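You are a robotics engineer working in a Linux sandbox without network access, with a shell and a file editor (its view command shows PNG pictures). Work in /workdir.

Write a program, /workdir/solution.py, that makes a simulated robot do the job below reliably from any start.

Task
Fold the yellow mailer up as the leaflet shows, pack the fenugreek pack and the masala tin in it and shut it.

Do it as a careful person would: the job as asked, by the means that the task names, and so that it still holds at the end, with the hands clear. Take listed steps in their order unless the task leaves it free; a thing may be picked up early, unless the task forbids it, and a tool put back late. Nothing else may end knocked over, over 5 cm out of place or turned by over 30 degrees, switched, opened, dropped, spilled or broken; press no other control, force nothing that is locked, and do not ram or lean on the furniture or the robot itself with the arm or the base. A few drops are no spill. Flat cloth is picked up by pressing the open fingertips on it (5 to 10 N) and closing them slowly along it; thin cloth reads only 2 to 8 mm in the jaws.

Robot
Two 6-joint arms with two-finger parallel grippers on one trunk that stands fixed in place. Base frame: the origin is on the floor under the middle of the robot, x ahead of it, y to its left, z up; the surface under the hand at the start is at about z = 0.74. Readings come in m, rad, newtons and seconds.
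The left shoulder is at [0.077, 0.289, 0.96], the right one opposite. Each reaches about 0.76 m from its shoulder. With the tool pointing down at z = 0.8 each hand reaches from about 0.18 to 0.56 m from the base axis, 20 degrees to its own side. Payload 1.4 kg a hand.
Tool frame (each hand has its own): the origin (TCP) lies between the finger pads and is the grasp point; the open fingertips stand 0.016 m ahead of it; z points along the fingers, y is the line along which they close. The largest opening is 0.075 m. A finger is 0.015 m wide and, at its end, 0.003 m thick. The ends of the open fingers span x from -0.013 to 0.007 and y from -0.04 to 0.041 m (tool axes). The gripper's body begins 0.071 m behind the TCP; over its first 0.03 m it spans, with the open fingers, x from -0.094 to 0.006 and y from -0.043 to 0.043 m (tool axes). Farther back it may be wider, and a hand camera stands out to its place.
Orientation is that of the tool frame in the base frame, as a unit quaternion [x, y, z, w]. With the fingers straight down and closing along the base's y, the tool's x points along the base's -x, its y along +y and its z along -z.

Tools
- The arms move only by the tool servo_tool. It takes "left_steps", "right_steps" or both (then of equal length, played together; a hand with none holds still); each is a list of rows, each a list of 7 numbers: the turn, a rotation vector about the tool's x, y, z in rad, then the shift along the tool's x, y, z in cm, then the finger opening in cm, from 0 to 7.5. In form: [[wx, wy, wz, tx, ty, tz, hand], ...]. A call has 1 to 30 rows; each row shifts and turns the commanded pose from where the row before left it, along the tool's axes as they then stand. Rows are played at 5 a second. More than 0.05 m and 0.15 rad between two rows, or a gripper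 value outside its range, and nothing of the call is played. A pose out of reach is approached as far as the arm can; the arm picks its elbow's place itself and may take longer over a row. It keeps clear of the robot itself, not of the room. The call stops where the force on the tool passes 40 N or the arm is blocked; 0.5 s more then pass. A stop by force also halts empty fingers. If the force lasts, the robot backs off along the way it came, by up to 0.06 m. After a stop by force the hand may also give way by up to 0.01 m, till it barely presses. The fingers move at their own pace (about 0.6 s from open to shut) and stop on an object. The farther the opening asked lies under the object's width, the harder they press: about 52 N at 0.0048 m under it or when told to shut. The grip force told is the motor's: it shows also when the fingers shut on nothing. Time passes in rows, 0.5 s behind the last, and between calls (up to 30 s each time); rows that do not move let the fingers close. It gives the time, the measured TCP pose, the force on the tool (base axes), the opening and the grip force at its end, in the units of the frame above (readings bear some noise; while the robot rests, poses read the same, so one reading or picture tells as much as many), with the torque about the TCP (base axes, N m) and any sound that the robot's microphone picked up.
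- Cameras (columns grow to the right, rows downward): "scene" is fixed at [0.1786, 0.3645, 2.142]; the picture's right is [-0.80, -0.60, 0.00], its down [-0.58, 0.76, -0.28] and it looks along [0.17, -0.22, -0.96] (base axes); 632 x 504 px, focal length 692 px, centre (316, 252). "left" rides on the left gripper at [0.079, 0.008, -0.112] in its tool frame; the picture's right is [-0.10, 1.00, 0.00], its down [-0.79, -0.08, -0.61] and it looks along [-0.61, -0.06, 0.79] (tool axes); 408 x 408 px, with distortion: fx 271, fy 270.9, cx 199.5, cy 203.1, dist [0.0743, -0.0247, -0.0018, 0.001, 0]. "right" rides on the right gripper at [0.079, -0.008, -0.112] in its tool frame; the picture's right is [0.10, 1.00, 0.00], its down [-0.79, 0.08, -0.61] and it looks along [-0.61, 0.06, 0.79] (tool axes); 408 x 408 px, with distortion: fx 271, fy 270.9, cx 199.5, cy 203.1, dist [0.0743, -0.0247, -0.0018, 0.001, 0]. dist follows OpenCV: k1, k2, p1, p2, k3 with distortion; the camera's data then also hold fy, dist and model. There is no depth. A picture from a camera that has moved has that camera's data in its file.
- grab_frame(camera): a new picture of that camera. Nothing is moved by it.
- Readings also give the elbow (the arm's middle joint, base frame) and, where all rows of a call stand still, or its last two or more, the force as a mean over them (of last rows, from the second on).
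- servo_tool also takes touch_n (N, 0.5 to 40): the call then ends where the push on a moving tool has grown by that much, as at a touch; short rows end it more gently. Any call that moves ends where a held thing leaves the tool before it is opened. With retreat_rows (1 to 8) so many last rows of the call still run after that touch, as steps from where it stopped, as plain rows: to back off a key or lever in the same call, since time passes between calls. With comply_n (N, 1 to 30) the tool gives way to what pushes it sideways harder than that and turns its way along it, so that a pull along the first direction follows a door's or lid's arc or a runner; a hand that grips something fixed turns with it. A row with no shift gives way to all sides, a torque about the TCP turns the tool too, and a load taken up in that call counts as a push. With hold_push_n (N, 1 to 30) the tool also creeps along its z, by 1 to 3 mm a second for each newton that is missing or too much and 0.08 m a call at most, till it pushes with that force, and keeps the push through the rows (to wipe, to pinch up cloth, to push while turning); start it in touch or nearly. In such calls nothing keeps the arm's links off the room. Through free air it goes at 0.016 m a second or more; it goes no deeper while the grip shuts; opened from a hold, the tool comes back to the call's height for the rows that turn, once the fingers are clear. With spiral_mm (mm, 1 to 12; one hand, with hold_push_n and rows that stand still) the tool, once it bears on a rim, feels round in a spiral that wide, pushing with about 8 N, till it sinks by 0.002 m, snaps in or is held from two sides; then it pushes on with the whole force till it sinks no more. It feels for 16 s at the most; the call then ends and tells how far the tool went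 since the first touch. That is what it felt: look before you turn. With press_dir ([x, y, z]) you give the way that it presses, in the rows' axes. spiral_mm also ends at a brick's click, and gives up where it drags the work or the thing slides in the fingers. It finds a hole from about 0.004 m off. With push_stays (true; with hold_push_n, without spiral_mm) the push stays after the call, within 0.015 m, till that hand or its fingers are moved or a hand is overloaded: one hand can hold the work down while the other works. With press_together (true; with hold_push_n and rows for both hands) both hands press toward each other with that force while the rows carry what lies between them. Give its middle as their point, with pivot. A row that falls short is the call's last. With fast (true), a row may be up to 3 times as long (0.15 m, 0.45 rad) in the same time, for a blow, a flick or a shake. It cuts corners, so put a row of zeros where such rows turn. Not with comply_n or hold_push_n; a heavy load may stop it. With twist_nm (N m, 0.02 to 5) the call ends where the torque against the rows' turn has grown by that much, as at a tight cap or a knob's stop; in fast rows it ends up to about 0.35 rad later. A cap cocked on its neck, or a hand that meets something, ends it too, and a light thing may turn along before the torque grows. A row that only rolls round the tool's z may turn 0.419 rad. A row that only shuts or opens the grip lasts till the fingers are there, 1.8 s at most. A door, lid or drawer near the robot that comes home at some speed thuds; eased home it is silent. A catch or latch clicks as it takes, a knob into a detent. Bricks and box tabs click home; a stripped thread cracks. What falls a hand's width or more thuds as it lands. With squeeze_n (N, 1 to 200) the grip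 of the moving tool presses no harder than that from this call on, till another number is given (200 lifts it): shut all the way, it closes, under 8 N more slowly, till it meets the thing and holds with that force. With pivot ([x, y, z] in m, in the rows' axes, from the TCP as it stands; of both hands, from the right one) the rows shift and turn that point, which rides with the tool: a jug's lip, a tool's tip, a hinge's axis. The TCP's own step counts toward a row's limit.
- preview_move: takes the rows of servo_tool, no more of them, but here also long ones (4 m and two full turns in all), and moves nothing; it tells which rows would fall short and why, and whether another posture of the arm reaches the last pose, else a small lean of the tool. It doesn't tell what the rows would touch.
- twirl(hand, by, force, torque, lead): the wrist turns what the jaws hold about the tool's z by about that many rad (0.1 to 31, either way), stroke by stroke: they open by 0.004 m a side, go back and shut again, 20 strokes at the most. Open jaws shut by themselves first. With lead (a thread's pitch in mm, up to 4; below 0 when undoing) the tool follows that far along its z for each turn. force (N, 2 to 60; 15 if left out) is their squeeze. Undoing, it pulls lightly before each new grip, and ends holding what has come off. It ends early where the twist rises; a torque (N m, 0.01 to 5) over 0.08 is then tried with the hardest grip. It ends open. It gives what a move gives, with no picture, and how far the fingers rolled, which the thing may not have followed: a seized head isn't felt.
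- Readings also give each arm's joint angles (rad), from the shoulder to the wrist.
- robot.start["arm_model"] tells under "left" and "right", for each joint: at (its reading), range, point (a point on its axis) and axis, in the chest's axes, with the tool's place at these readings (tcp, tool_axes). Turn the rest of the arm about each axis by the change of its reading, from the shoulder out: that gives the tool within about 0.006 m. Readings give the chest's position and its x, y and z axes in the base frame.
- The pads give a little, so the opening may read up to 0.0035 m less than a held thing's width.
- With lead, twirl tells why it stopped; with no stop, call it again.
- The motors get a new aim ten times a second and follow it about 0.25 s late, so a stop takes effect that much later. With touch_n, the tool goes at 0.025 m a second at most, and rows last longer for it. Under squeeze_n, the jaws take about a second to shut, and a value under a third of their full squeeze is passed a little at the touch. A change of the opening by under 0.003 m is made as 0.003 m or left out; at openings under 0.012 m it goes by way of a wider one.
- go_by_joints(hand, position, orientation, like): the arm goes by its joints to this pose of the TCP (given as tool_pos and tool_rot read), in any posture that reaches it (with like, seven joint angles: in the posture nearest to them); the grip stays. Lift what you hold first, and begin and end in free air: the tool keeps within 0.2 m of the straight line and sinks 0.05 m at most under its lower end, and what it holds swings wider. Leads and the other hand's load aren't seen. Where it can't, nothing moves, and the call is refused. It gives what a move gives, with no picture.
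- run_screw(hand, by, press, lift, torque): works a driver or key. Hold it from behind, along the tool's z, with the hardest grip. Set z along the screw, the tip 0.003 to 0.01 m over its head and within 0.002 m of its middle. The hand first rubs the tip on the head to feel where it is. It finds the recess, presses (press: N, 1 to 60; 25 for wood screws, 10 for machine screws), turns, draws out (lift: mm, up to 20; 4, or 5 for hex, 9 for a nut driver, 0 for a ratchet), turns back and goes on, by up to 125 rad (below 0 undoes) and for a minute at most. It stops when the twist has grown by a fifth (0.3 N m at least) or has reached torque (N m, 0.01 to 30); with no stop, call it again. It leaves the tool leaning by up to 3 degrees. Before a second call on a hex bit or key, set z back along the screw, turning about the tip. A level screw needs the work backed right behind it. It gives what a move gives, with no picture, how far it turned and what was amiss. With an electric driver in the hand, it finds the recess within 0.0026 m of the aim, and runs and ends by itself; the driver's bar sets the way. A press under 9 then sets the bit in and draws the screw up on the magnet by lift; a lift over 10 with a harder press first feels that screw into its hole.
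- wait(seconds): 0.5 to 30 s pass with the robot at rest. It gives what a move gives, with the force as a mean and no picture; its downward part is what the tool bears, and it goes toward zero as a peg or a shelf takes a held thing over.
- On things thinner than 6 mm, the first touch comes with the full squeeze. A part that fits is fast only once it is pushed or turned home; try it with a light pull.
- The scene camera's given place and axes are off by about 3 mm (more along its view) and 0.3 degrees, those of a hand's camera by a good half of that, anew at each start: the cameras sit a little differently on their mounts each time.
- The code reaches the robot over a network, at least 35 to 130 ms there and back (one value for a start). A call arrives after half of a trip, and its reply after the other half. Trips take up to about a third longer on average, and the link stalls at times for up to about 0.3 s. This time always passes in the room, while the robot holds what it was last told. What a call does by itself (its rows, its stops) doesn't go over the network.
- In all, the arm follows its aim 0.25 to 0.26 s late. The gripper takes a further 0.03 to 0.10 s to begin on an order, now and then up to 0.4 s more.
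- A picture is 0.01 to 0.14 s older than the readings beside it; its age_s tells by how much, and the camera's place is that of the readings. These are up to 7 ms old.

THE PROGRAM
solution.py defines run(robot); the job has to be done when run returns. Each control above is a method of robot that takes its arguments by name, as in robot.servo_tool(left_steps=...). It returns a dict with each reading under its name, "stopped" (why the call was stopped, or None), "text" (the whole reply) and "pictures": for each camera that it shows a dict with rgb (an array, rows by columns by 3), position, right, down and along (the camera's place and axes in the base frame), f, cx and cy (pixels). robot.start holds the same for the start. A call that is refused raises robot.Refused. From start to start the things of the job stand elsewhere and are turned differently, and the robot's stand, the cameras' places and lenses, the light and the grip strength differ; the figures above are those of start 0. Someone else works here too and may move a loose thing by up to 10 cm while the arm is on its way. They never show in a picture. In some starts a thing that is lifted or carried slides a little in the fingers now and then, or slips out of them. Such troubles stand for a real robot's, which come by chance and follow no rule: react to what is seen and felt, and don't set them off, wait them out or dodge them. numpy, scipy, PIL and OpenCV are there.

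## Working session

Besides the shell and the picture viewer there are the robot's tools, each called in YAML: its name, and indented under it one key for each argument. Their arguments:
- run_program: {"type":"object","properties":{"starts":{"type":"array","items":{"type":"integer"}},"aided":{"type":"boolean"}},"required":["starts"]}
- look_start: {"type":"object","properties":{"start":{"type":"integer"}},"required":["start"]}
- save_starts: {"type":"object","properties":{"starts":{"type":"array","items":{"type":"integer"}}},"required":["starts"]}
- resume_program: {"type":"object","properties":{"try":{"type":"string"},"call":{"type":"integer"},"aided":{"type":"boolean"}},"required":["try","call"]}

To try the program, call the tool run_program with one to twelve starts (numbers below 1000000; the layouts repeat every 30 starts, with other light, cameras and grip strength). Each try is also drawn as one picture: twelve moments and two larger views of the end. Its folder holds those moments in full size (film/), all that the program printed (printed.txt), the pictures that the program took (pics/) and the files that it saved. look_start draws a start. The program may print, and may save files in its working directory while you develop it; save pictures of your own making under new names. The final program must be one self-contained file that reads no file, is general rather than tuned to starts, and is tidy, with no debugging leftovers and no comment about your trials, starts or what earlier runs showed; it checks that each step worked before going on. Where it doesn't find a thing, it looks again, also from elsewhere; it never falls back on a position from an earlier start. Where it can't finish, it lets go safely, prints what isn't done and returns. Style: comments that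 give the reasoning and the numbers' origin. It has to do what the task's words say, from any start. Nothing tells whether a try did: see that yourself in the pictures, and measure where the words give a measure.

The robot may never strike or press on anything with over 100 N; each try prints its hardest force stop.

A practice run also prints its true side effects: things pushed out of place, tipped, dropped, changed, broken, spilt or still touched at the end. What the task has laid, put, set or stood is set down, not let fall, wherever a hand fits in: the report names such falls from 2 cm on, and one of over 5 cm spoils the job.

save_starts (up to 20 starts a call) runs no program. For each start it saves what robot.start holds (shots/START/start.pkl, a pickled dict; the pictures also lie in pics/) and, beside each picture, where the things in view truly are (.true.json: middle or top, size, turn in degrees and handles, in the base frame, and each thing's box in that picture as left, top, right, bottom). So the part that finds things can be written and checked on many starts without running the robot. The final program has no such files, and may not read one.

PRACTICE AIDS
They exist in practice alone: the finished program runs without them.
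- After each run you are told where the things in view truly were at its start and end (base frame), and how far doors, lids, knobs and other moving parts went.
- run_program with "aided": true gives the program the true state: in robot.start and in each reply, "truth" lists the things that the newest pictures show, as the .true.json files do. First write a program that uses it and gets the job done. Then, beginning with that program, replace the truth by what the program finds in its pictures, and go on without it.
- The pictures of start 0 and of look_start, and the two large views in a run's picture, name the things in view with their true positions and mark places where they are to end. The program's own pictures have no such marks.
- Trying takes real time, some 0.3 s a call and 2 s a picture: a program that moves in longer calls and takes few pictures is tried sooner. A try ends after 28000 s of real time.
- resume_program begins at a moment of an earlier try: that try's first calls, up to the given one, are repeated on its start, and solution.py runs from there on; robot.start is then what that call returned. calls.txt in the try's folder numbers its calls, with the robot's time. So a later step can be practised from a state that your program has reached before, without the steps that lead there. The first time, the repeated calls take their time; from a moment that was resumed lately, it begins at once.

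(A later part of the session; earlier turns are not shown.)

```bash
cd /workdir; cat src/d_watch.py dev/d_aid.py
```

```text
# ---------------------------------------------------------------- keeping track of the box
FRONT, BACK = 'front wall', 'back wall'
LONG = ('floor', BACK, 'lid')
ROLLED = [(90, 90, 90), (78, 80, 80), (66, 75, 70)] + [(outer, top, inner) for outer in (4, 18, 32, 42, 52, 62) for top, inner in (
    (22, 3), (38, 5), (38, 25), (38, 45), (38, 66), (52, 20), (52, 60))]


class Watch(Rig):
    """Finds the box's place and the angles of its creases.  known: the angles at the last survey; loose: the creases
    that have been worked on since."""

    def __init__(self, robot):
        super().__init__(robot)
        self.known, self.clutter, self.packed = dict(self.angles), 0, set()

    def expect(self, changes):
        self.angles.update(changes)
        self.loose |= set(changes)

    def angle(self, *names):
        return float(sum(self.angles[name] for name in names))

    def locked(self, side):
        return self.angle(side + ' wall top', side + ' inner wall') > 165 and self.angle(side + ' outer wall') > 84

    def view(self, camera):
        picture, hand = self.robot.grab_frame(camera=camera)['pictures'][camera], self.hands.get(camera)
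        view = View(picture, self.hands.values(), hand)
        if not hand:
            view.card *= 1 - self.clutter
        elif hand.width > 60 and (seat := seat_of(view)) is not None:
            hand.seats.append(seat)
            hand.seat = np.median(hand.seats, axis=0)
            view = View(picture, self.hands.values(), hand)
        return view

    def options(self, name, angles, loose):
        """The states to choose from for a crease."""
        now = angles[name]
        if name == 'floor':
            lifted = np.arange(0, 58, 4) if BACK in loose else np.arange(-6, 7, 3) + angles[BACK]
            return [{'floor': tilt, BACK: angle} for angle in lifted for tilt in {0, angle * (8 < angle < 58)}] * bool(min(lifted) < 50)
        if name in LONG:
            wide = np.arange(-10, 101, 4) if name in loose else np.arange(-15, 16, 3) + now
            return [{name: angle} for angle in wide] * bool(angles['floor'] == 0 and (name in loose or angles[BACK] > 8))
        if name.endswith('outer wall') and (name in loose or 8 < now < 80):
            names = [name.split()[0] + part for part in WALL_PARTS]
            raised = [(angle, *(angles[part] * (part not in loose) for part in names[1:])) for angle in range(0, 80, 7)]
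            return [dict(zip(names, state)) for state in raised + ROLLED * (names[1] in loose)]
        if name in loose and not name.endswith(WALL_PARTS):
            return [{name: angle} for angle in range(-7, 106, 7)]
        return [{name: now + by} for by in (-14, -7, 7, 14)] * bool(name == FRONT and now > 15)

    def spreads(self, angles, bent):
        """A crease that has never been bent lies flat to within a degree, and a locked wall holds its ears square."""
        fixed = [side + part for side in SIDES for part in (*WALL_PARTS, ' front ear', ' back ear')
                 if angles[side + ' wall top'] > 84 and angles[side + ' outer wall'] > 84]
        return [0.01 if name in fixed or (name == 'floor' and angles[name] == 0)
                else bent if abs(angles[name]) > 3 or (name == 'lid' and angles[BACK] > 50) else 1 for name in NAMES]

    def locate(self, views, place, angles, loose, far):
        """Silhouettes give the rough place and state, edges set the hands' cameras right, and then all is done again."""
        fit = Fit(views, place, angles)
        fit.slide(far, range(-far // 16 * 4, far // 4 + 1, 4))
        for closely in (False, True):
            for name in NAMES:
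                if options := self.options(name, fit.angles(), loose):
                    fit.scan(options, closely and name not in LONG)
            if not closely:
                fit.slide(25, range(-4, 5, 2))
            reaches = (8, 6, 4, 3, 2, 2) if closely else (40, 30) * (not all(hand.sighted for hand in self.hands.values())) + (20, 14, 10, 6, 4, 3)
            fit.trust([6, 6, 2] + self.spreads(fit.angles(), 5 if closely else 3)).refine(reaches)
        return fit

    def survey(self, least=0.5):
        """Look with all three cameras.  A good fit meets 75 to 95 % of its edge points and a wrong one under 40 %; then
        the search is widened, and carried on from the best so far."""
        views, fits = [self.view(camera) for camera in ('scene', *SIDES)], []
        bent = self.loose | {name for name in NAMES if abs(self.known[name]) > 3} | {FRONT, BACK}
        for angles, loose, far in ((self.angles, self.loose, 128), (self.known, self.loose, 32), (self.angles, self.loose, 16), (self.known, bent, 128),
                                   (None, bent, 32), (self.angles, bent, 256), (None, NAMES, 32)):
            best = max(fits, key=Fit.quality, default=None)
            if best and best.quality() > 0.68:
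                break
            with suppress(Trouble):
                start = (best.x[:3], best.angles()) if best and not angles else (place_of(self.box), angles or self.angles)
                fits.append(self.locate(views, *start, loose, far))
        best = max(fits, key=Fit.quality, default=None)
        if best and best.quality() > least:
            self.adopt(best)
            return best

    def adopt(self, fit):
        self.box, self.angles, self.loose = lying(*fit.x[:3]), fit.angles(), set()
        self.angles['floor'] = self.angles[BACK] * (self.angles['floor'] > 4)
        for side in filter(self.locked, SIDES):
            self.angles.update({side + part: 90 for part in (*WALL_PARTS, ' front ear', ' back ear')})
        self.known = dict(self.angles)
        for k, view in enumerate(fit.views):
            if view.rider and fit.quality(k) > 0.45:
                view.rider.learn(*fit.found_error(k))
            view.pose = fit.camera(k)
            self.take_stock(view)

    def look(self, hand):
        """A close look from where a hand is about to work.  Holding the box shifts it by some millimetres."""
        view, fits = self.view(hand.side), []
        for reaches in ((24, 16, 10, 6, 4, 3, 2, 2), (60, 45, 30, 20, 14, 10, 6, 4, 3, 2)):
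            with suppress(Trouble):
                fit = Fit([view], place_of(self.box), self.angles).trust([3, 3, 1.2] + self.spreads(self.angles, 4)).refine(reaches)
                if fit.quality() > 0.45:
                    self.box = lying(*fit.x[:3])
                    hand.learn(*fit.found_error(0))
                    return fit
        fit = Fit([self.view('scene')], place_of(self.box), self.angles)
        fit.slide(128, range(-32, 33, 4))
        if (abs(fit.x[:3] - place_of(self.box)) > (15, 15, 6)).any():
            raise Trouble('the box has moved')

    def spot(self, name, camera, foot):
        """Pose of an item's underside as a camera shows it, or None."""
        score, place = find_item(self.view(camera), name, foot)
        return lying(*place) @ shift((foot - HALF) * Z) if score > SURE else None

    def take_stock(self, view):
        """An item is in the box once 4 square centimetres of its colour have shown between the walls."""
        spots = moved(self.box, flat(lattice((-86, -52), (86, 52), 4)) + 25 * Z)
        eye, panels = view.pose[:3, 3], self.box @ folded(self.angles)
        spots = spots[first_hit(panels, eye, unit(spots - eye))[1] > np.linalg.norm(spots - eye, axis=1)]
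        for name in ITEMS if len(spots) and all(map(self.locked, SIDES)) else ():
            if (sample(hue(view, name) * view.seen, view.pixels(spots)[None]) > 0.3).sum() * 4 ** 2 > 400:
                self.packed.add(name)
# ---- development stand-in for the sight layer: box pose and angles from the truth
import sys,os,glob,pickle; sys.path.insert(0,'/workdir')
sys.path.insert(0,'/workdir/dev')
import card as _card, vis0 as _vis
np.set_printoptions(precision=1,suppress=True,linewidth=170)
_out=open('out.txt','w'); LOG=[]
def note(*a): print(*[x for x in a if x is not None],file=_out,flush=True)
def _short(n): return ''.join(w[0] for w in n.split()).upper()
def _old(n): return {'flap':'TF','floor':'B'}.get(n,_short(n.replace('wing','lid wing')))
class Spy:
    def __init__(s,robot): s.r=robot; s.start=robot.start; s.Refused=robot.Refused; s.n=0; s.ang={}; s.things={}; s.box=None; s.tilt=None; s.take(robot.start); s.last=robot.start
    def take(s,r):
        for t in r.get('truth',[]):
            k=t['name'].replace('yellow mailer ','').replace('lid wing','wing').replace('tuck ',''); s.things[k]=t
            if 'now' in t: s.ang[k]=t['now']
            if k=='yellow mailer': s.tilt=t.get('tilt'); s.z=t['centre'][2]*1000; fl=s.ang['floor']=(s.tilt or 0)*((s.tilt or 0)>6); s.box=lying(t['centre'][0]*1000,t['centre'][1]*1000,t['yaw'])@shift((0,-61.5*(1-cos(fl)),0))
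    def __getattr__(s,k):
        def call(**kw):
            r=getattr(s.r,k)(**kw); s.n+=1; s.take(r)
            if k=='grab_frame': LOG.append((s.n,kw['camera'],{a:b for a,b in s.last.items() if a!='pictures'},r,dict(s.ang),s.box))
            else:
                s.last=r; extra=[l for l in r['text'].split('\n') if not l.startswith(('t:','left_','right_','left joints','right joints','chest','stops so'))]
                if extra or r['stopped']: note(s.n,'!!',extra)
            return r
        return call
def dryview(st):
    pic=dict(st['pictures']['scene']); v=View(pic,[Hand(h,st) for h in SIDES]); box=lying(*find_blank(v)[1])
    m=cv2.dilate((v.seen<.5).astype(np.uint8),disc(6))>0; ring=v.pixels(moved(box,np.array([(-200,180,0),(200,180,0),(-160,290,0),(160,290,0),(-210,110,0),(210,110,0.)])))
    pic['rgb']=pic['rgb'].copy(); pic['rgb'][m&(v.yellow<.4)]=np.median(sample(pic['rgb'],ring[None])[0],0)
    v=View(pic,[]); v.yellow=View(st['pictures']['scene'],[]).yellow; return v
class Sight(Watch):
    loud=True; said={}; off=None
    def keep(s):
        os.makedirs('st',exist_ok=True); d={k:v for k,v in s.__dict__.items() if k not in('robot','hands','ground')}
        if getattr(s,'dry',0): return
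        if s.ground is not None and not os.path.exists('ground.pkl'+str(id(s.ground))): open('ground.pkl'+str(id(s.ground)),'w'); pickle.dump(s.ground.__dict__,open('st/ground.pkl','wb'))
        pickle.dump((d,{h:v.__dict__ for h,v in s.hands.items()},(s.robot.ang,s.robot.things)),open('st/%d.pkl'%s.robot.n,'wb'))
    def load(s,run,call,start='*'):
        d,hs,(a,t)=pickle.load(open(glob.glob('/workdir/runs/%03d_start%s'%(run,start))[0]+'/st/%d.pkl'%call,'rb')); s.__dict__.update(d)
        s.ground=Ground.__new__(Ground); s.ground.__dict__.update(pickle.load(open(glob.glob('/workdir/runs/%03d_start%s'%(run,start))[0]+'/st/ground.pkl','rb')))
        for h in hs: s.hands[h].__dict__.update(hs[h])
        s.clicks=0; s.robot.ang=dict(a); s.robot.things=t; s.robot.n=call; s.robot.box=s.box; s.robot.take(s.robot.start); s.said={}
    def tell(s,P): z=-P[:3,2]; return '[%.0f %.0f %.0f h%.0f l%.0f,%.0f]'%(*moved(P,TIP),np.degrees(np.arctan2(P[1,0],P[0,0])),np.degrees(np.arcsin(z[0])),np.degrees(np.arcsin(z[1])))
    def news(s):
        r=s.robot; o=[]
        if r.box is None: return ''
        d=place_of(inverse(s.box)@shift(np.zeros(3) if s.off is None else s.off)@r.box)
        if abs(d).max()>3.5: o.append('B(%.0f %.0f %.0f)'%tuple(d))
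        if getattr(r,'tilt',None): o.append('tilt%s'%r.tilt)
        ch={k:v for k,v in r.ang.items() if abs(v-s.said.get(k,0))>1.5}; s.said={**s.said,**ch}
        return ' '.join(o+['%s=%.0f'%(_old(k),v) for k,v in ch.items()])
    fine=0; snap=()
    def move(s,hand,stops,*a,**k):
        if s.fine and len(stops)>4 and not getattr(s,'dry',0):
            for i in range(0,len(stops),s.fine):
                s.move(hand,stops[i:i+s.fine],*a,**{**k,'hold':0})
                for c in s.snap: s.robot.grab_frame(camera=hand.side if c=='w' else c)
            return
        try: super().move(hand,stops,*a,**k)
        finally:
            s.keep(); n=s.news()
            if (s.loud and not getattr(s,'dry',0)) or ('=' in n and not getattr(s,'quiet',0)): note(s.robot.n,hand.side[0],'%.0f %.0f %.0f'%tuple(moved(s.at(hand),TIP)),'F %.0f %.0f %.0f'%tuple(hand.force@s.box[:3,:3]),'w%.0f'%hand.width,n)
    def travel(s,hand,*a,**k): n=s.robot.n; super().travel(hand,*a,**k); s.keep()
    def route(s,hand,end,opening):
        try:
            t=__import__('time').process_time(); w=super().route(hand,end,opening); t=__import__('time').process_time()-t
            if t>2 or len(w)>4: note(' route legs',len(w),'%.1f s'%t)
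            return w
        except Trouble:
            th=moved(s.box,cloud(s.angles)); th=th[th[:,2]>TABLE+4]
            for q,w in((hand.goal,hand.opening),(end,opening)):
                P,pt=hand.placed(q); loc=moved(inverse(P),th)
                note(' route',s.tell(inverse(s.box)@P),'room %.0f body %.0f finger %.0f links %.0f trunk %.0f joint %.0f arms %.0f'%(s.room(hand,q[None],cKDTree(th),np.array([w]))[0],body_gap(loc).min(),finger_gap(loc,w).min(),cKDTree(th).query(bones(pt)[6:])[0].min()-40,trunk_gap(P)+15,np.minimum(q-LOW,HIGH-q).min()*300,arms_gap(hand.side,q,s.hands[other(hand.side)].q)))
            raise
    def wait(s,t):
        super().wait(t); s.keep(); n=s.news()
        if '=' in n: note(s.robot.n,'wait',n)
    def view(s,camera):
        if getattr(s,'dry',0): return dryview(s.robot.start) if camera=='scene' else None
        v=super().view(camera); LOG[-1]+=({h:dict(x.__dict__) for h,x in s.hands.items()},s.box,dict(s.angles)); return v
    def wrong(s):
        r=s.robot
        if not r.ang: return ' '.join('%s~%.0f'%(_old(k),v) for k,v in s.angles.items() if abs(v-s.known0.get(k,0))>4)
        return ' '.join('!%s~%.0f/%.0f'%(_old(k),v,r.ang.get(k,0)) for k,v in s.angles.items() if abs(v-r.ang.get(k,0))>7 and not(k.endswith(WALL_PARTS[1:]) and s.locked(k.split()[0])))
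    def survey(s,least=.5):
        if getattr(s,'dry',0):
            s.angles={k:np.float64(v) for k,v in s.angles.items()}; s.loose=set(); s.robot.box=s.box; s.robot.ang.update(s.angles); f=True; note(s.robot.n,'==')
        else:
            s.known0=s.known; f=super().survey(least)
            if f and s.off is None and s.robot.box is not None: s.off=s.box[:3,3]-s.robot.box[:3,3]
            note(s.robot.n,'== t=%.0f'%s.robot.last['t'],place_of(s.box),'q%.0f'%(f.quality()*100) if f else 'NOFIT',s.news(),s.wrong(),*[n[0] for n in sorted(s.packed)])
        s.keep(); return f
    def truly(s,name):
        t=s.robot.things[name]; return shift(np.array(t['centre'])*1000-9*Z)@turn(Z,t['yaw'])
    def spot(s,name,camera,foot):
        if getattr(s,'dry',0): return s.truly(name)
        M=super().spot(name,camera,foot)
        if name in s.robot.things: note(' item seen',camera,M if M is None else place_of(inverse(s.truly(name))@M))
        return M
    def take_stock(s,v):
        if v is not None: super().take_stock(v)
    def look(s,hand):
        if getattr(s,'dry',0): return
        a,b=inverse(s.box)@hand.pose(),s.box; f=super().look(hand); s.keep(); d=moved(s.at(hand),TIP)-moved(a,TIP)
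        if f is None or f.quality()<.6 or abs(d).max()>6: note(s.robot.n,'look',hand.side[0],d,'q%.0f of %d'%(f.quality()*100,len(f.met)) if f else 'NOFIT')
    def play(s,hand,rows,*a,**k):
        super().play(hand,rows,*a,**k)
        if getattr(s,'hist',None) is not None: s.hist.append(((hand.goal-hand.q)@levers(hand.side,hand.q,TIP)@s.box[:3,:3]*1000).round().astype(int).tolist())
    def settle(s,hand,*a,**k):
        s.hist=[((hand.goal-hand.q)@levers(hand.side,hand.q,TIP)@s.box[:3,:3]*1000).round().astype(int).tolist()]; super().settle(hand,*a,**k)
        if len(s.hist)>2: note(s.robot.n,'settle',str(s.hist).replace(' ',''))
        s.hist=None
def which(g):
    from util import load
    p=[t for t in g.robot.start['truth'] if t['name']=='yellow mailer'][0]['centre'] if g.robot.start['truth'] else None
    return int(sys.argv[1]) if p is None else min(range(30),key=lambda s:min([np.linalg.norm(np.subtract(t['centre'],p)) for t in __import__('json').load(open(glob.glob('/workdir/shots/%d/pics/*scene.true.json'%s)[0]))['things'] if t['name']=='yellow mailer']+[9]))
```

run_program:
  starts: [30,31,32,33,34,35,36,37,38,39,40,41]
  aided: true

```text
start 30: the program ran to its end; ended at 403 s after 185 calls; force stops 0; side effects: none; picture: runs/092_start30/film.png
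truly, at the start (base frame, m): yellow mailer middle [0.398, 0.166, 0.741], turned -63.0 degrees; fenugreek pack middle [0.498, -0.222, 0.758], turned -40.0 degrees; yellow mailer inside top [0.402, 0.168, 0.743], turned -63.0 degrees; masala tin middle [0.438, -0.294, 0.758], turned -40.0 degrees; yellow mailer front wall middle [0.316, 0.124, 0.741], turned to 0.0 degrees (shut 90.0, open 0.0); yellow mailer left front ear middle [0.259, 0.238, 0.741], turned to -0.0 degrees (shut 90.0, open 0.0); yellow mailer right front ear middle [0.374, 0.011, 0.741], turned to -0.0 degrees (shut 90.0, open 0.0); yellow mailer left outer wall middle [0.338, 0.287, 0.741], turned to 0.0 degrees (shut 90.0, open 0.0); yellow mailer right outer wall middle [0.459, 0.046, 0.741], turned to 0.0 degrees (shut 90.0, open 0.0); yellow mailer back wall middle [0.482, 0.208, 0.741], turned to -0.0 degrees (shut 90.0, open 0.0); yellow mailer left wall top middle [0.322, 0.318, 0.741], turned to 0.0 degrees (shut 90.0, open 0.0); yellow mailer right wall top middle [0.475, 0.015, 0.741], turned to 0.0 degrees (shut 90.0, open 0.0); yellow mailer left inner wall middle [0.306, 0.348, 0.741], turned to 0.0 degrees (shut 90.0, open 0.0); yellow mailer left back ear middle [0.423, 0.321, 0.741], turned to 0.0 degrees (shut 90.0, open 0.0); yellow mailer right back ear middle [0.538, 0.094, 0.741], turned to 0.0 degrees (shut 90.0, open 0.0); yellow mailer right inner wall middle [0.491, -0.016, 0.741], turned to 0.0 degrees (shut 90.0, open 0.0)
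truly, at the end (base frame, m): yellow mailer middle [0.376, 0.207, 0.742], turned -115.0 degrees; fenugreek pack middle [0.498, -0.222, 0.758], turned -40.0 degrees; yellow mailer inside top [0.379, 0.206, 0.743], turned -115.0 degrees; masala tin middle [0.438, -0.294, 0.758], turned -40.0 degrees; yellow mailer right lid wing middle [0.487, 0.03, 0.791], turned to 0.8 degrees (shut 90.0, open 0.0); yellow mailer left front ear middle [0.368, 0.351, 0.772], turned to -1.1 degrees (shut 90.0, open 0.0); yellow mailer front wall middle [0.315, 0.235, 0.773], turned to 81.0 degrees (shut 90.0, open 0.0); yellow mailer right back ear middle [0.404, 0.055, 0.754], turned to -0.3 degrees (shut 90.0, open 0.0); yellow mailer left outer wall middle [0.432, 0.33, 0.742], turned to 0.0 degrees (shut 90.0, open 0.0); yellow mailer right inner wall middle [0.291, 0.022, 0.742], turned to 0.2 degrees (shut 90.0, open 0.0); bamboo board middle [0.468, -0.258, 0.744], turned -40.0 degrees; yellow mailer tuck flap middle [0.608, 0.102, 0.826], turned to 0.2 degrees (shut 90.0, open 0.0); yellow mailer right wall top middle [0.305, 0.053, 0.742], turned to 0.4 degrees (shut 90.0, open 0.0); yellow mailer left wall top middle [0.446, 0.362, 0.742], turned to -0.2 degrees (shut 90.0, open 0.0); yellow mailer right front ear middle [0.262, 0.119, 0.772], turned to -1.1 degrees (shut 90.0, open 0.0); yellow mailer lid middle [0.534, 0.135, 0.791], turned to -0.4 degrees (shut 90.0, open 0.0)
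truly, parts that move: yellow mailer front wall turns from 90 (shut) to 0 (open) degrees: 0 at the start, 0 to 140.1 on the way, 81 at the end; yellow mailer left front ear turns from 90 (shut) to 0 (open) degrees: -0 at the start, -8.1 to 0.9 on the way, -1.1 at the end; yellow mailer right front ear turns from 90 (shut) to 0 (open) degrees: -0 at the start, -8.1 to -0 on the way, -1.1 at the end; yellow mailer left outer wall turns from 90 (shut) to 0 (open) degrees: 0 at the start, 0 to 0.7 on the way, 0 at the end; yellow mailer right outer wall turns from 90 (shut) to 0 (open) degrees: 0 at the start, -4.9 to 1.3 on the way, 0 at the end; yellow mailer back wall turns from 90 (shut) to 0 (open) degrees: -0 at the start, -0 to 63 on the way, 23.9 at the end; yellow mailer left wall top turns from 90 (shut) to 0 (open) degrees: 0 at the start, -0.3 to 0.9 on the way, -0.2 at the end; yellow mailer right wall top turns from 90 (shut) to 0 (open) degrees: 0 at the start, -0.8 to 1.3 on the way, 0.4 at the end

start 31: the program ran to its end; ended at 456 s after 194 calls; force stops 0; side effects: none; picture: runs/092_start31/film.png
truly, at the start (base frame, m): yellow mailer middle [0.367, 0.189, 0.741], turned -80.0 degrees; fenugreek pack middle [0.497, -0.226, 0.758], turned 131.0 degrees; yellow mailer inside top [0.371, 0.19, 0.743], turned -80.0 degrees; masala tin middle [0.567, -0.164, 0.758], turned 131.0 degrees; yellow mailer front wall middle [0.276, 0.172, 0.741], turned to 0.0 degrees (shut 90.0, open 0.0); yellow mailer right front ear middle [0.3, 0.047, 0.741], turned to -0.0 degrees (shut 90.0, open 0.0); yellow mailer right outer wall middle [0.391, 0.056, 0.741], turned to 0.0 degrees (shut 90.0, open 0.0); yellow mailer right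 wall top middle [0.398, 0.022, 0.741], turned to 0.0 degrees (shut 90.0, open 0.0); yellow mailer back wall middle [0.459, 0.206, 0.741], turned to -0.0 degrees (shut 90.0, open 0.0); yellow mailer left front ear middle [0.254, 0.298, 0.741], turned to -0.0 degrees (shut 90.0, open 0.0); yellow mailer right inner wall middle [0.404, -0.012, 0.741], turned to 0.0 degrees (shut 90.0, open 0.0); yellow mailer right back ear middle [0.48, 0.08, 0.741], turned to 0.0 degrees (shut 90.0, open 0.0); yellow t-shirt middle [0.583, -0.441, 0.772], its own corners (two of the hem, then the upper outer ends) [[0.504, -0.445, 0.741], [0.576, -0.437, 0.741], [0.632, -0.539, 0.741], [0.528, -0.364, 0.741]], the middle of its top edge [0.667, -0.464, 0.745], 21% lying open; yellow mailer left outer wall middle [0.343, 0.322, 0.741], turned to 0.0 degrees (shut 90.0, open 0.0); yellow mailer left wall top middle [0.337, 0.356, 0.741], turned to 0.0 degrees (shut 90.0, open 0.0); yellow mailer left back ear middle [0.435, 0.331, 0.741], turned to 0.0 degrees (shut 90.0, open 0.0)
truly, at the end (base frame, m): yellow mailer middle [0.381, 0.242, 0.742], turned -115.0 degrees; fenugreek pack middle [0.497, -0.226, 0.758], turned 131.0 degrees; yellow mailer inside top [0.385, 0.241, 0.743], turned -115.0 degrees; masala tin middle [0.567, -0.164, 0.758], turned 131.0 degrees; yellow mailer left front ear middle [0.372, 0.387, 0.771], turned to -1.4 degrees (shut 90.0, open 0.0); yellow mailer right front ear middle [0.265, 0.155, 0.771], turned to -1.1 degrees (shut 90.0, open 0.0); yellow mailer front wall middle [0.319, 0.271, 0.772], turned to 77.7 degrees (shut 90.0, open 0.0); yellow mailer right wall top middle [0.31, 0.088, 0.742], turned to -0.1 degrees (shut 90.0, open 0.0);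 yellow mailer right inner wall middle [0.296, 0.057, 0.742], turned to -0.2 degrees (shut 90.0, open 0.0); yellow mailer right outer wall middle [0.324, 0.12, 0.742], turned to 0.2 degrees (shut 90.0, open 0.0); yellow mailer right back ear middle [0.409, 0.089, 0.753], turned to -0.6 degrees (shut 90.0, open 0.0); yellow mailer left outer wall middle [0.437, 0.365, 0.742], turned to 0.0 degrees (shut 90.0, open 0.0); yellow mailer left wall top middle [0.452, 0.396, 0.742], turned to -0.0 degrees (shut 90.0, open 0.0); yellow mailer left inner wall middle [0.466, 0.428, 0.742], turned to 0.0 degrees (shut 90.0, open 0.0); yellow mailer right lid wing middle [0.492, 0.064, 0.791], turned to 0.8 degrees (shut 90.0, open 0.0); yellow mailer back wall middle [0.463, 0.204, 0.754], turned to 23.7 degrees (shut 90.0, open 0.0)
truly, parts that move: yellow mailer front wall turns from 90 (shut) to 0 (open) degrees: 0 at the start, 0 to 139.8 on the way, 77.7 at the end; yellow mailer right front ear turns from 90 (shut) to 0 (open) degrees: -0 at the start, -7.4 to -0 on the way, -1.1 at the end; yellow mailer right outer wall turns from 90 (shut) to 0 (open) degrees: 0 at the start, -4.6 to 1 on the way, 0.2 at the end; yellow mailer right wall top turns from 90 (shut) to 0 (open) degrees: 0 at the start, -0.4 to 2.1 on the way, -0.1 at the end; yellow mailer back wall turns from 90 (shut) to 0 (open) degrees: -0 at the start, -0 to 62.8 on the way, 23.7 at the end; yellow mailer left front ear turns from 90 (shut) to 0 (open) degrees: -0 at the start, -7.4 to 1 on the way, -1.4 at the end; yellow mailer right inner wall turns from 90 (shut) to 0 (open) degrees: 0 at the start, -0.5 to 1.3 on the way, -0.2 at the end; yellow mailer right back ear turns from 90 (shut) to 0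 (open) degrees: 0 at the start, -5.3 to 0 on the way, -0.6 at the end

start 32: the program ran to its end; ended at 1317 s after 592 calls; force stops 1, the hardest at 40 N; side effects: none; picture: runs/092_start32/film.png
truly, at the start (base frame, m): yellow mailer middle [0.307, 0.238, 0.741], turned -115.0 degrees; fenugreek pack middle [0.392, -0.155, 0.758], turned 115.0 degrees; yellow mailer inside top [0.311, 0.236, 0.743], turned -115.0 degrees; masala tin middle [0.477, -0.115, 0.758], turned 115.0 degrees; yellow mailer left outer wall middle [0.364, 0.36, 0.741], turned to 0.0 degrees (shut 90.0, open 0.0); yellow mailer left wall top middle [0.379, 0.392, 0.741], turned to 0.0 degrees (shut 90.0, open 0.0); yellow mailer left back ear middle [0.444, 0.315, 0.741], turned to 0.0 degrees (shut 90.0, open 0.0); yellow mailer left inner wall middle [0.394, 0.423, 0.741], turned to 0.0 degrees (shut 90.0, open 0.0); yellow mailer left front ear middle [0.278, 0.392, 0.741], turned to -0.0 degrees (shut 90.0, open 0.0); yellow mailer back wall middle [0.392, 0.198, 0.741], turned to -0.0 degrees (shut 90.0, open 0.0); yellow t-shirt middle [0.533, -0.39, 0.772], its own corners (two of the hem, then the upper outer ends) [[0.454, -0.395, 0.741], [0.526, -0.387, 0.741], [0.582, -0.489, 0.741], [0.478, -0.313, 0.741]], the middle of its top edge [0.617, -0.414, 0.745], 21% lying open; yellow mailer front wall middle [0.223, 0.277, 0.741], turned to 0.0 degrees (shut 90.0, open 0.0); yellow mailer left lid wing middle [0.524, 0.264, 0.741], turned to 0.0 degrees (shut 90.0, open 0.0); yellow mailer lid middle [0.474, 0.16, 0.741], turned to -0.0 degrees (shut 90.0, open 0.0); yellow mailer right outer wall middle [0.25, 0.116, 0.741], turned to 0.0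 degrees (shut 90.0, open 0.0); yellow mailer right back ear middle [0.336, 0.084, 0.741], turned to 0.0 degrees (shut 90.0, open 0.0)
truly, at the end (base frame, m): yellow mailer left wall top middle [0.394, 0.21, 0.804], turned to 91.6 degrees (shut 90.0, open 0.0); yellow mailer right wall top middle [0.478, 0.028, 0.805], turned to 89.2 degrees (shut 90.0, open 0.0); yellow mailer right front ear middle [0.446, 0.013, 0.772], turned to 89.5 degrees (shut 90.0, open 0.0); yellow mailer left lid wing middle [0.398, 0.203, 0.779], turned to 89.0 degrees (shut 90.0, open 0.0); yellow mailer left outer wall middle [0.393, 0.213, 0.773], turned to 89.6 degrees (shut 90.0, open 0.0); yellow mailer left inner wall middle [0.396, 0.206, 0.773], turned to 87.7 degrees (shut 90.0, open 0.0); yellow mailer right lid wing middle [0.475, 0.035, 0.779], turned to 89.1 degrees (shut 90.0, open 0.0); yellow mailer right outer wall middle [0.479, 0.025, 0.773], turned to 89.6 degrees (shut 90.0, open 0.0); yellow mailer right inner wall middle [0.476, 0.031, 0.774], turned to 90.2 degrees (shut 90.0, open 0.0); bamboo board middle [0.434, -0.135, 0.744], turned 115.0 degrees; yellow mailer lid middle [0.436, 0.119, 0.803], turned to 90.5 degrees (shut 90.0, open 0.0); yellow mailer front wall middle [0.38, 0.093, 0.773], turned to 89.2 degrees (shut 90.0, open 0.0); yellow mailer tuck flap middle [0.383, 0.094, 0.773], turned to 89.1 degrees (shut 90.0, open 0.0); yellow mailer back wall middle [0.491, 0.144, 0.773], turned to 91.2 degrees (shut 90.0, open 0.0); yellow t-shirt middle [0.533, -0.39, 0.772], its own corners (two of the hem, then the upper outer ends) [[0.454, -0.395, 0.741], [0.526, -0.387, 0.741], [0.582, -0.489, 0.741], [0.478, -0.313, 0.741]], the middle of its top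 edge [0.617, -0.414, 0.745], 21% lying open; mailer leaflet middle [0.738, 0.295, 0.873], turned -96.0 degrees
truly, parts that move: yellow mailer left outer wall turns from 90 (shut) to 0 (open) degrees: 0 at the start, 0 to 90.4 on the way, 89.6 at the end; yellow mailer left wall top turns from 90 (shut) to 0 (open) degrees: 0 at the start, -0.2 to 98 on the way, 91.6 at the end; yellow mailer left back ear turns from 90 (shut) to 0 (open) degrees: 0 at the start, -26.6 to 143.6 on the way, 89.5 at the end; yellow mailer left inner wall turns from 90 (shut) to 0 (open) degrees: 0 at the start, -0.3 to 110.8 on the way, 87.7 at the end; yellow mailer left front ear turns from 90 (shut) to 0 (open) degrees: -0 at the start, -6.8 to 131.7 on the way, 89.5 at the end; yellow mailer back wall turns from 90 (shut) to 0 (open) degrees: -0 at the start, -0 to 147.8 on the way, 91.2 at the end; yellow mailer front wall turns from 90 (shut) to 0 (open) degrees: 0 at the start, 0 to 139.6 on the way, 89.2 at the end; yellow mailer left lid wing turns from 90 (shut) to 0 (open) degrees: 0 at the start, -7.8 to 147.1 on the way, 89 at the end

start 33: the program ran to its end; ended at 1241 s after 570 calls; force stops 0; side effects: none; picture: runs/092_start33/film.png
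truly, at the start (base frame, m): yellow mailer middle [0.4, 0.069, 0.741], turned -68.0 degrees; fenugreek pack middle [0.519, -0.301, 0.758], turned 84.0 degrees; yellow mailer inside top [0.404, 0.071, 0.743], turned -68.0 degrees; masala tin middle [0.612, -0.311, 0.758], turned 84.0 degrees; yellow mailer left inner wall middle [0.324, 0.259, 0.741], turned to 0.0 degrees (shut 90.0, open 0.0); yellow mailer left wall top middle [0.336, 0.227, 0.741], turned to 0.0 degrees (shut 90.0, open 0.0); yellow mailer left outer wall middle [0.349, 0.195, 0.741], turned to 0.0 degrees (shut 90.0, open 0.0); yellow mailer left back ear middle [0.437, 0.222, 0.741], turned to 0.0 degrees (shut 90.0, open 0.0); yellow mailer left front ear middle [0.267, 0.153, 0.741], turned to -0.0 degrees (shut 90.0, open 0.0); yellow mailer left lid wing middle [0.529, 0.246, 0.741], turned to 0.0 degrees (shut 90.0, open 0.0); yellow t-shirt middle [0.633, -0.591, 0.772], its own corners (two of the hem, then the upper outer ends) [[0.554, -0.595, 0.741], [0.626, -0.587, 0.741], [0.682, -0.689, 0.741], [0.578, -0.514, 0.741]], the middle of its top edge [0.717, -0.614, 0.745], 21% lying open; bamboo board middle [0.566, -0.306, 0.744], turned 84.0 degrees; yellow mailer back wall middle [0.486, 0.104, 0.741], turned to -0.0 degrees (shut 90.0, open 0.0)
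truly, at the end (base frame, m): yellow mailer middle [0.419, 0.109, 0.741], turned -135.0 degrees; yellow mailer front wall middle [0.375, 0.153, 0.773], turned to 89.2 degrees (shut 90.0, open 0.0); yellow mailer tuck flap middle [0.377, 0.151, 0.772], turned to 88.6 degrees (shut 90.0, open 0.0); yellow mailer left wall top middle [0.49, 0.18, 0.804], turned to 94.0 degrees (shut 90.0, open 0.0); yellow mailer left lid wing middle [0.485, 0.175, 0.779], turned to 89.0 degrees (shut 90.0, open 0.0); yellow mailer left inner wall middle [0.487, 0.178, 0.773], turned to 85.4 degrees (shut 90.0, open 0.0); yellow mailer left outer wall middle [0.492, 0.183, 0.773], turned to 89.6 degrees (shut 90.0, open 0.0); yellow mailer right wall top middle [0.348, 0.038, 0.804], turned to 92.9 degrees (shut 90.0, open 0.0); yellow mailer lid middle [0.419, 0.109, 0.802], turned to 91.0 degrees (shut 90.0, open 0.0); yellow mailer back wall middle [0.462, 0.066, 0.773], turned to 91.2 degrees (shut 90.0, open 0.0); yellow mailer right lid wing middle [0.354, 0.044, 0.779], turned to 89.0 degrees (shut 90.0, open 0.0); yellow mailer right outer wall middle [0.346, 0.036, 0.773], turned to 89.6 degrees (shut 90.0, open 0.0); yellow mailer right inner wall middle [0.351, 0.041, 0.773], turned to 86.4 degrees (shut 90.0, open 0.0); bamboo board middle [0.566, -0.306, 0.744], turned 84.0 degrees
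truly, parts that move: yellow mailer left inner wall turns from 90 (shut) to 0 (open) degrees: 0 at the start, -0.1 to 107.8 on the way, 85.4 at the end; yellow mailer left wall top turns from 90 (shut) to 0 (open) degrees: 0 at the start, 0 to 98.2 on the way, 94 at the end; yellow mailer left outer wall turns from 90 (shut) to 0 (open) degrees: 0 at the start, -0.2 to 90.4 on the way, 89.6 at the end; yellow mailer left back ear turns from 90 (shut) to 0 (open) degrees: 0 at the start, -25.3 to 137.5 on the way, 89.5 at the end; yellow mailer left front ear turns from 90 (shut) to 0 (open) degrees: -0 at the start, -6.7 to 141.3 on the way, 89.5 at the end; yellow mailer left lid wing turns from 90 (shut) to 0 (open) degrees: 0 at the start, -4.3 to 150.7 on the way, 89 at the end; yellow mailer back wall turns from 90 (shut) to 0 (open) degrees: -0 at the start, -0 to 147.3 on the way, 91.2 at the end; yellow mailer right front ear turns from 90 (shut) to 0 (open) degrees: -0 at the start, -6.7 to 138.3 on the way, 89.5 at the end

start 34: the program ran to its end; ended at 1272 s after 600 calls; force stops 0; side effects: none; picture: runs/092_start34/film.png
truly, at the start (base frame, m): yellow mailer middle [0.461, 0.095, 0.741], turned -77.0 degrees; fenugreek pack middle [0.5, -0.307, 0.758], turned -87.0 degrees; yellow mailer inside top [0.465, 0.096, 0.743], turned -77.0 degrees; masala tin middle [0.406, -0.312, 0.758], turned -87.0 degrees; yellow mailer left inner wall middle [0.417, 0.294, 0.741], turned to 0.0 degrees (shut 90.0, open 0.0); yellow mailer left wall top middle [0.424, 0.261, 0.741], turned to 0.0 degrees (shut 90.0, open 0.0); yellow mailer left outer wall middle [0.432, 0.227, 0.741], turned to 0.0 degrees (shut 90.0, open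 0.0); yellow mailer left front ear middle [0.344, 0.2, 0.741], turned to -0.0 degrees (shut 90.0, open 0.0); yellow mailer left back ear middle [0.523, 0.239, 0.741], turned to 0.0 degrees (shut 90.0, open 0.0); bamboo board middle [0.453, -0.309, 0.744], turned -87.0 degrees; yellow mailer left lid wing middle [0.617, 0.248, 0.741], turned to 0.0 degrees (shut 90.0, open 0.0); blue napkin middle [0.692, 0.668, 0.765], its own corners [[0.65, 0.676, 0.741], [0.688, 0.778, 0.741], [0.642, 0.687, 0.789], [0.757, 0.544, 0.743]], 21% lying open; yellow t-shirt middle [0.683, -0.541, 0.772], its own corners (two of the hem, then the upper outer ends) [[0.604, -0.545, 0.741], [0.676, -0.537, 0.741], [0.732, -0.639, 0.741], [0.628, -0.464, 0.741]], the middle of its top edge [0.767, -0.564, 0.745], 21% lying open
truly, at the end (base frame, m): yellow mailer middle [0.413, 0.086, 0.741], turned -135.0 degrees; yellow mailer front wall middle [0.369, 0.129, 0.773], turned to 89.2 degrees (shut 90.0, open 0.0); yellow mailer tuck flap middle [0.371, 0.127, 0.772], turned to 88.6 degrees (shut 90.0, open 0.0); yellow mailer left wall top middle [0.484, 0.157, 0.805], turned to 87.8 degrees (shut 90.0, open 0.0); yellow mailer left lid wing middle [0.478, 0.151, 0.779], turned to 89.2 degrees (shut 90.0, open 0.0); yellow mailer left inner wall middle [0.481, 0.154, 0.774], turned to 91.6 degrees (shut 90.0, open 0.0); yellow mailer lid middle [0.413, 0.085, 0.802], turned to 91.0 degrees (shut 90.0, open 0.0); yellow mailer left outer wall middle [0.486, 0.159, 0.773], turned to 89.6 degrees (shut 90.0, open 0.0); yellow mailer right wall top middle [0.343, 0.014, 0.804], turned to 93.4 degrees (shut 90.0, open 0.0); yellow mailer back wall middle [0.456, 0.043, 0.773], turned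 to 91.2 degrees (shut 90.0, open 0.0); bamboo board middle [0.452, -0.309, 0.744], turned -87.0 degrees; yellow mailer right lid wing middle [0.35, 0.022, 0.779], turned to 95.2 degrees (shut 90.0, open 0.0); yellow mailer right outer wall middle [0.34, 0.012, 0.773], turned to 89.6 degrees (shut 90.0, open 0.0); yellow mailer right inner wall middle [0.345, 0.017, 0.773], turned to 85.9 degrees (shut 90.0, open 0.0)
truly, parts that move: yellow mailer left inner wall turns from 90 (shut) to 0 (open) degrees: 0 at the start, 0 to 106.8 on the way, 91.6 at the end; yellow mailer left wall top turns from 90 (shut) to 0 (open) degrees: 0 at the start, -0.3 to 92.9 on the way, 87.8 at the end; yellow mailer left outer wall turns from 90 (shut) to 0 (open) degrees: 0 at the start, -0.5 to 90.4 on the way, 89.6 at the end; yellow mailer left front ear turns from 90 (shut) to 0 (open) degrees: -0 at the start, -5.5 to 140.3 on the way, 89.5 at the end; yellow mailer left back ear turns from 90 (shut) to 0 (open) degrees: 0 at the start, -23.7 to 136.4 on the way, 89.5 at the end; yellow mailer left lid wing turns from 90 (shut) to 0 (open) degrees: 0 at the start, -6.6 to 153.5 on the way, 89.2 at the end; yellow mailer right inner wall turns from 90 (shut) to 0 (open) degrees: 0 at the start, 0 to 113.6 on the way, 85.9 at the end; yellow mailer right wall top turns from 90 (shut) to 0 (open) degrees: 0 at the start, 0 to 97.8 on the way, 93.4 at the end

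start 35: the program ran to its end; ended at 1327 s after 604 calls; force stops 1, the hardest at 45 N; side effects: none; picture: runs/092_start35/film.png
truly, at the start (base frame, m): yellow mailer middle [0.369, 0.042, 0.741], turned -112.0 degrees; fenugreek pack middle [0.512, -0.346, 0.758], turned -109.0 degrees; yellow mailer inside top [0.373, 0.04, 0.743], turned -112.0 degrees; masala tin middle [0.423, -0.316, 0.758], turned -109.0 degrees; yellow mailer front wall middle [0.283, 0.076, 0.741], turned to 0.0 degrees (shut 90.0, open 0.0); yellow mailer right front ear middle [0.237, -0.043, 0.741], turned to -0.0 degrees (shut 90.0, open 0.0); yellow mailer left front ear middle [0.331, 0.194, 0.741], turned to -0.0 degrees (shut 90.0, open 0.0); yellow mailer right outer wall middle [0.32, -0.084, 0.741], turned to 0.0 degrees (shut 90.0, open 0.0); yellow mailer right wall top middle [0.307, -0.116, 0.741], turned to 0.0 degrees (shut 90.0, open 0.0); yellow mailer left outer wall middle [0.419, 0.167, 0.741], turned to 0.0 degrees (shut 90.0, open 0.0); yellow mailer back wall middle [0.456, 0.008, 0.741], turned to -0.0 degrees (shut 90.0, open 0.0); yellow mailer right inner wall middle [0.294, -0.148, 0.741], turned to 0.0 degrees (shut 90.0, open 0.0); yellow mailer left wall top middle [0.432, 0.2, 0.741], turned to 0.0 degrees (shut 90.0, open 0.0); yellow mailer right back ear middle [0.408, -0.11, 0.741], turned to 0.0 degrees (shut 90.0, open 0.0); yellow mailer left back ear middle [0.502, 0.126, 0.741], turned to 0.0 degrees (shut 90.0, open 0.0); yellow mailer left inner wall middle [0.445, 0.232, 0.741], turned to 0.0 degrees (shut 90.0, open 0.0)
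truly, at the end (base frame, m): yellow mailer middle [0.372, 0.18, 0.741], turned -90.0 degrees; fenugreek pack middle [0.512, -0.346, 0.758], turned -109.0 degrees; yellow mailer inside top [0.376, 0.18, 0.743], turned -90.0 degrees; masala tin middle [0.423, -0.316, 0.758], turned -109.0 degrees; yellow mailer left inner wall middle [0.372, 0.297, 0.813], turned to 71.4 degrees (shut 90.0, open 0.0); yellow mailer right inner wall middle [0.372, 0.046, 0.814], turned to 68.1 degrees (shut 90.0, open 0.0); yellow mailer left front ear middle [0.332, 0.284, 0.776], turned to 82.0 degrees (shut 90.0, open 0.0); yellow mailer left wall top middle [0.372, 0.323, 0.795], turned to 27.3 degrees (shut 90.0, open 0.0); yellow mailer left lid wing middle [0.447, 0.296, 0.865], turned to -1.3 degrees (shut 90.0, open 0.0); yellow mailer right front ear middle [0.332, 0.076, 0.776], turned to 80.2 degrees (shut 90.0, open 0.0); yellow mailer tuck flap middle [0.455, 0.18, 0.951], turned to 0.0 degrees (shut 90.0, open 0.0); yellow mailer right wall top middle [0.372, 0.029, 0.787], turned to 18.3 degrees (shut 90.0, open 0.0); yellow mailer left outer wall middle [0.372, 0.303, 0.766], turned to 51.8 degrees (shut 90.0, open 0.0); yellow mailer right lid wing middle [0.447, 0.065, 0.865], turned to -1.3 degrees (shut 90.0, open 0.0); yellow mailer front wall middle [0.305, 0.18, 0.772], turned to 80.6 degrees (shut 90.0, open 0.0); yellow mailer lid middle [0.446, 0.18, 0.864], turned to 0.8 degrees (shut 90.0, open 0.0)
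truly, parts that move: yellow mailer front wall turns from 90 (shut) to 0 (open) degrees: 0 at the start, 0 to 138.4 on the way, 80.6 at the end; yellow mailer right front ear turns from 90 (shut) to 0 (open) degrees: -0 at the start, -5.4 to 138.5 on the way, 80.2 at the end; yellow mailer left front ear turns from 90 (shut) to 0 (open) degrees: -0 at the start, -5.4 to 141.1 on the way, 82 at the end; yellow mailer right outer wall turns from 90 (shut) to 0 (open) degrees: 0 at the start, 0 to 90.4 on the way, 42.2 at the end; yellow mailer right wall top turns from 90 (shut) to 0 (open) degrees: 0 at the start, -2.8 to 75.4 on the way, 18.3 at the end; yellow mailer left outer wall turns from 90 (shut) to 0 (open) degrees: 0 at the start, -0.1 to 90.4 on the way, 51.8 at the end; yellow mailer back wall turns from 90 (shut) to 0 (open) degrees: -0 at the start, -0 to 147.5 on the way, 83.7 at the end; yellow mailer right inner wall turns from 90 (shut) to 0 (open) degrees: 0 at the start, -0.1 to 120.9 on the way, 68.1 at the end

start 36: the program ran to its end; ended at 546 s after 227 calls; force stops 0; side effects: none; picture: runs/092_start36/film.png
truly, at the start (base frame, m): yellow mailer middle [0.447, 0.14, 0.741], turned -123.0 degrees; fenugreek pack middle [0.542, -0.228, 0.758], turned -63.0 degrees; yellow mailer inside top [0.45, 0.138, 0.743], turned -123.0 degrees; masala tin middle [0.458, -0.271, 0.758], turned -63.0 degrees; yellow mailer front wall middle [0.369, 0.19, 0.741], turned to 0.0 degrees (shut 90.0, open 0.0); yellow mailer right front ear middle [0.301, 0.083, 0.741], turned to -0.0 degrees (shut 90.0, open 0.0); yellow mailer right outer wall middle [0.374, 0.026, 0.741], turned to 0.0 degrees (shut 90.0, open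 0.0); yellow mailer left front ear middle [0.439, 0.296, 0.741], turned to -0.0 degrees (shut 90.0, open 0.0); yellow mailer right wall top middle [0.355, -0.003, 0.741], turned to 0.0 degrees (shut 90.0, open 0.0); yellow mailer back wall middle [0.525, 0.089, 0.741], turned to -0.0 degrees (shut 90.0, open 0.0); yellow mailer left outer wall middle [0.52, 0.253, 0.741], turned to 0.0 degrees (shut 90.0, open 0.0); yellow mailer right inner wall middle [0.336, -0.032, 0.741], turned to 0.0 degrees (shut 90.0, open 0.0); yellow mailer right back ear middle [0.455, -0.017, 0.741], turned to 0.0 degrees (shut 90.0, open 0.0); yellow mailer left wall top middle [0.539, 0.282, 0.741], turned to 0.0 degrees (shut 90.0, open 0.0); yellow mailer left back ear middle [0.593, 0.197, 0.741], turned to 0.0 degrees (shut 90.0, open 0.0); yellow mailer left inner wall middle [0.558, 0.311, 0.741], turned to 0.0 degrees (shut 90.0, open 0.0)
truly, at the end (base frame, m): yellow mailer middle [0.381, 0.165, 0.741], turned -94.0 degrees; fenugreek pack middle [0.542, -0.228, 0.758], turned -63.0 degrees; yellow mailer inside top [0.385, 0.165, 0.743], turned -94.0 degrees; masala tin middle [0.458, -0.271, 0.758], turned -63.0 degrees; yellow mailer right lid wing middle [0.486, 0.042, 0.854], turned to 1.3 degrees (shut 90.0, open 0.0); yellow mailer right inner wall middle [0.365, -0.038, 0.743], turned to 0.3 degrees (shut 90.0, open 0.0); yellow mailer right wall top middle [0.368, -0.004, 0.742], turned to 0.2 degrees (shut 90.0, open 0.0); yellow mailer right back ear middle [0.423, 0.057, 0.78], turned to 80.1 degrees (shut 90.0, open 0.0); yellow mailer right outer wall middle [0.37, 0.031, 0.742], turned to 0.6 degrees (shut 90.0, open 0.0); yellow mailer right front ear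 middle [0.329, 0.065, 0.778], turned to 80.5 degrees (shut 90.0, open 0.0); yellow mailer left front ear middle [0.344, 0.276, 0.778], turned to 74.1 degrees (shut 90.0, open 0.0); yellow mailer left lid wing middle [0.504, 0.272, 0.853], turned to -0.0 degrees (shut 90.0, open 0.0); yellow mailer left back ear middle [0.438, 0.266, 0.78], turned to 80.4 degrees (shut 90.0, open 0.0); yellow mailer left wall top middle [0.394, 0.335, 0.742], turned to -0.0 degrees (shut 90.0, open 0.0); bamboo board middle [0.5, -0.249, 0.744], turned -63.0 degrees; yellow mailer left outer wall middle [0.391, 0.3, 0.742], turned to 0.1 degrees (shut 90.0, open 0.0)
truly, parts that move: yellow mailer front wall turns from 90 (shut) to 0 (open) degrees: 0 at the start, 0 to 139.3 on the way, 73.4 at the end; yellow mailer right front ear turns from 90 (shut) to 0 (open) degrees: -0 at the start, -6.7 to 138.8 on the way, 80.5 at the end; yellow mailer right outer wall turns from 90 (shut) to 0 (open) degrees: 0 at the start, -4.6 to 0.9 on the way, 0.6 at the end; yellow mailer left front ear turns from 90 (shut) to 0 (open) degrees: -0 at the start, -6.7 to 126.1 on the way, 74.1 at the end; yellow mailer right wall top turns from 90 (shut) to 0 (open) degrees: 0 at the start, 0 to 1.2 on the way, 0.2 at the end; yellow mailer back wall turns from 90 (shut) to 0 (open) degrees: -0 at the start, -0 to 145.6 on the way, 64.5 at the end; yellow mailer left outer wall turns from 90 (shut) to 0 (open) degrees: 0 at the start, 0 to 1 on the way, 0.1 at the end; yellow mailer right inner wall turns from 90 (shut) to 0 (open) degrees: 0 at the start, 0 to 1.3 on the way, 0.3 at the end

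start 37: the program ran to its end; ended at 1219 s after 578 calls; force stops 4, the hardest at 41 N; side effects: none; picture: runs/092_start37/film.png
truly, at the start (base frame, m): yellow mailer middle [0.386, 0.103, 0.742], turned -111.0 degrees; fenugreek pack middle [0.363, -0.203, 0.758], turned 52.0 degrees; yellow mailer inside top [0.39, 0.102, 0.743], turned -111.0 degrees; masala tin middle [0.437, -0.261, 0.758], turned 52.0 degrees; yellow mailer front wall middle [0.299, 0.136, 0.742], turned to -0.0 degrees (shut 90.0, open 0.0); yellow mailer right front ear middle [0.255, 0.017, 0.742], turned to -0.0 degrees (shut 90.0, open 0.0); yellow mailer right outer wall middle [0.338, -0.023, 0.742], turned to -0.0 degrees (shut 90.0, open 0.0); yellow mailer back wall middle [0.473, 0.07, 0.742], turned to -0.0 degrees (shut 90.0, open 0.0); yellow mailer left front ear middle [0.345, 0.255, 0.742], turned to -0.0 degrees (shut 90.0, open 0.0); yellow mailer right wall top middle [0.325, -0.056, 0.742], turned to 0.0 degrees (shut 90.0, open 0.0); yellow mailer left outer wall middle [0.434, 0.229, 0.742], turned to -0.0 degrees (shut 90.0, open 0.0); yellow mailer right back ear middle [0.426, -0.049, 0.742], turned to -0.0 degrees (shut 90.0, open 0.0); yellow mailer right inner wall middle [0.313, -0.088, 0.742], turned to 0.0 degrees (shut 90.0, open 0.0); yellow mailer left wall top middle [0.446, 0.262, 0.742], turned to 0.0 degrees (shut 90.0, open 0.0); yellow mailer left back ear middle [0.517, 0.19, 0.742], turned to 0.0 degrees (shut 90.0, open 0.0); yellow mailer left inner wall middle [0.458, 0.294, 0.742], turned to 0.0 degrees (shut 90.0, open 0.0)
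truly, at the end (base frame, m): yellow mailer middle [0.448, 0.2, 0.741], turned -89.0 degrees; fenugreek pack middle [0.37, -0.207, 0.758], turned 50.0 degrees; yellow mailer inside top [0.452, 0.2, 0.743], turned -89.0 degrees; masala tin middle [0.442, -0.266, 0.758], turned 50.0 degrees; yellow mailer right lid wing middle [0.515, 0.085, 0.865], turned to 1.1 degrees (shut 90.0, open 0.0); yellow mailer right wall top middle [0.449, 0.1, 0.805], turned to 82.5 degrees (shut 90.0, open 0.0); yellow mailer left inner wall middle [0.447, 0.317, 0.813], turned to 71.5 degrees (shut 90.0, open 0.0); yellow mailer right front ear middle [0.413, 0.1, 0.773], turned to 89.5 degrees (shut 90.0, open 0.0); yellow mailer left wall top middle [0.446, 0.344, 0.794], turned to 27.5 degrees (shut 90.0, open 0.0); yellow mailer left lid wing middle [0.514, 0.316, 0.865], turned to -1.4 degrees (shut 90.0, open 0.0); yellow mailer right outer wall middle [0.449, 0.097, 0.773], turned to 89.6 degrees (shut 90.0, open 0.0); yellow mailer right inner wall middle [0.449, 0.104, 0.774], turned to 96.8 degrees (shut 90.0, open 0.0); yellow mailer left front ear middle [0.411, 0.302, 0.773], turned to 84.9 degrees (shut 90.0, open 0.0); yellow mailer tuck flap middle [0.518, 0.201, 0.952], turned to -0.1 degrees (shut 90.0, open 0.0); yellow mailer left outer wall middle [0.447, 0.323, 0.766], turned to 51.3 degrees (shut 90.0, open 0.0); yellow mailer lid middle [0.514, 0.201, 0.864], turned to -0.9 degrees (shut 90.0, open 0.0)
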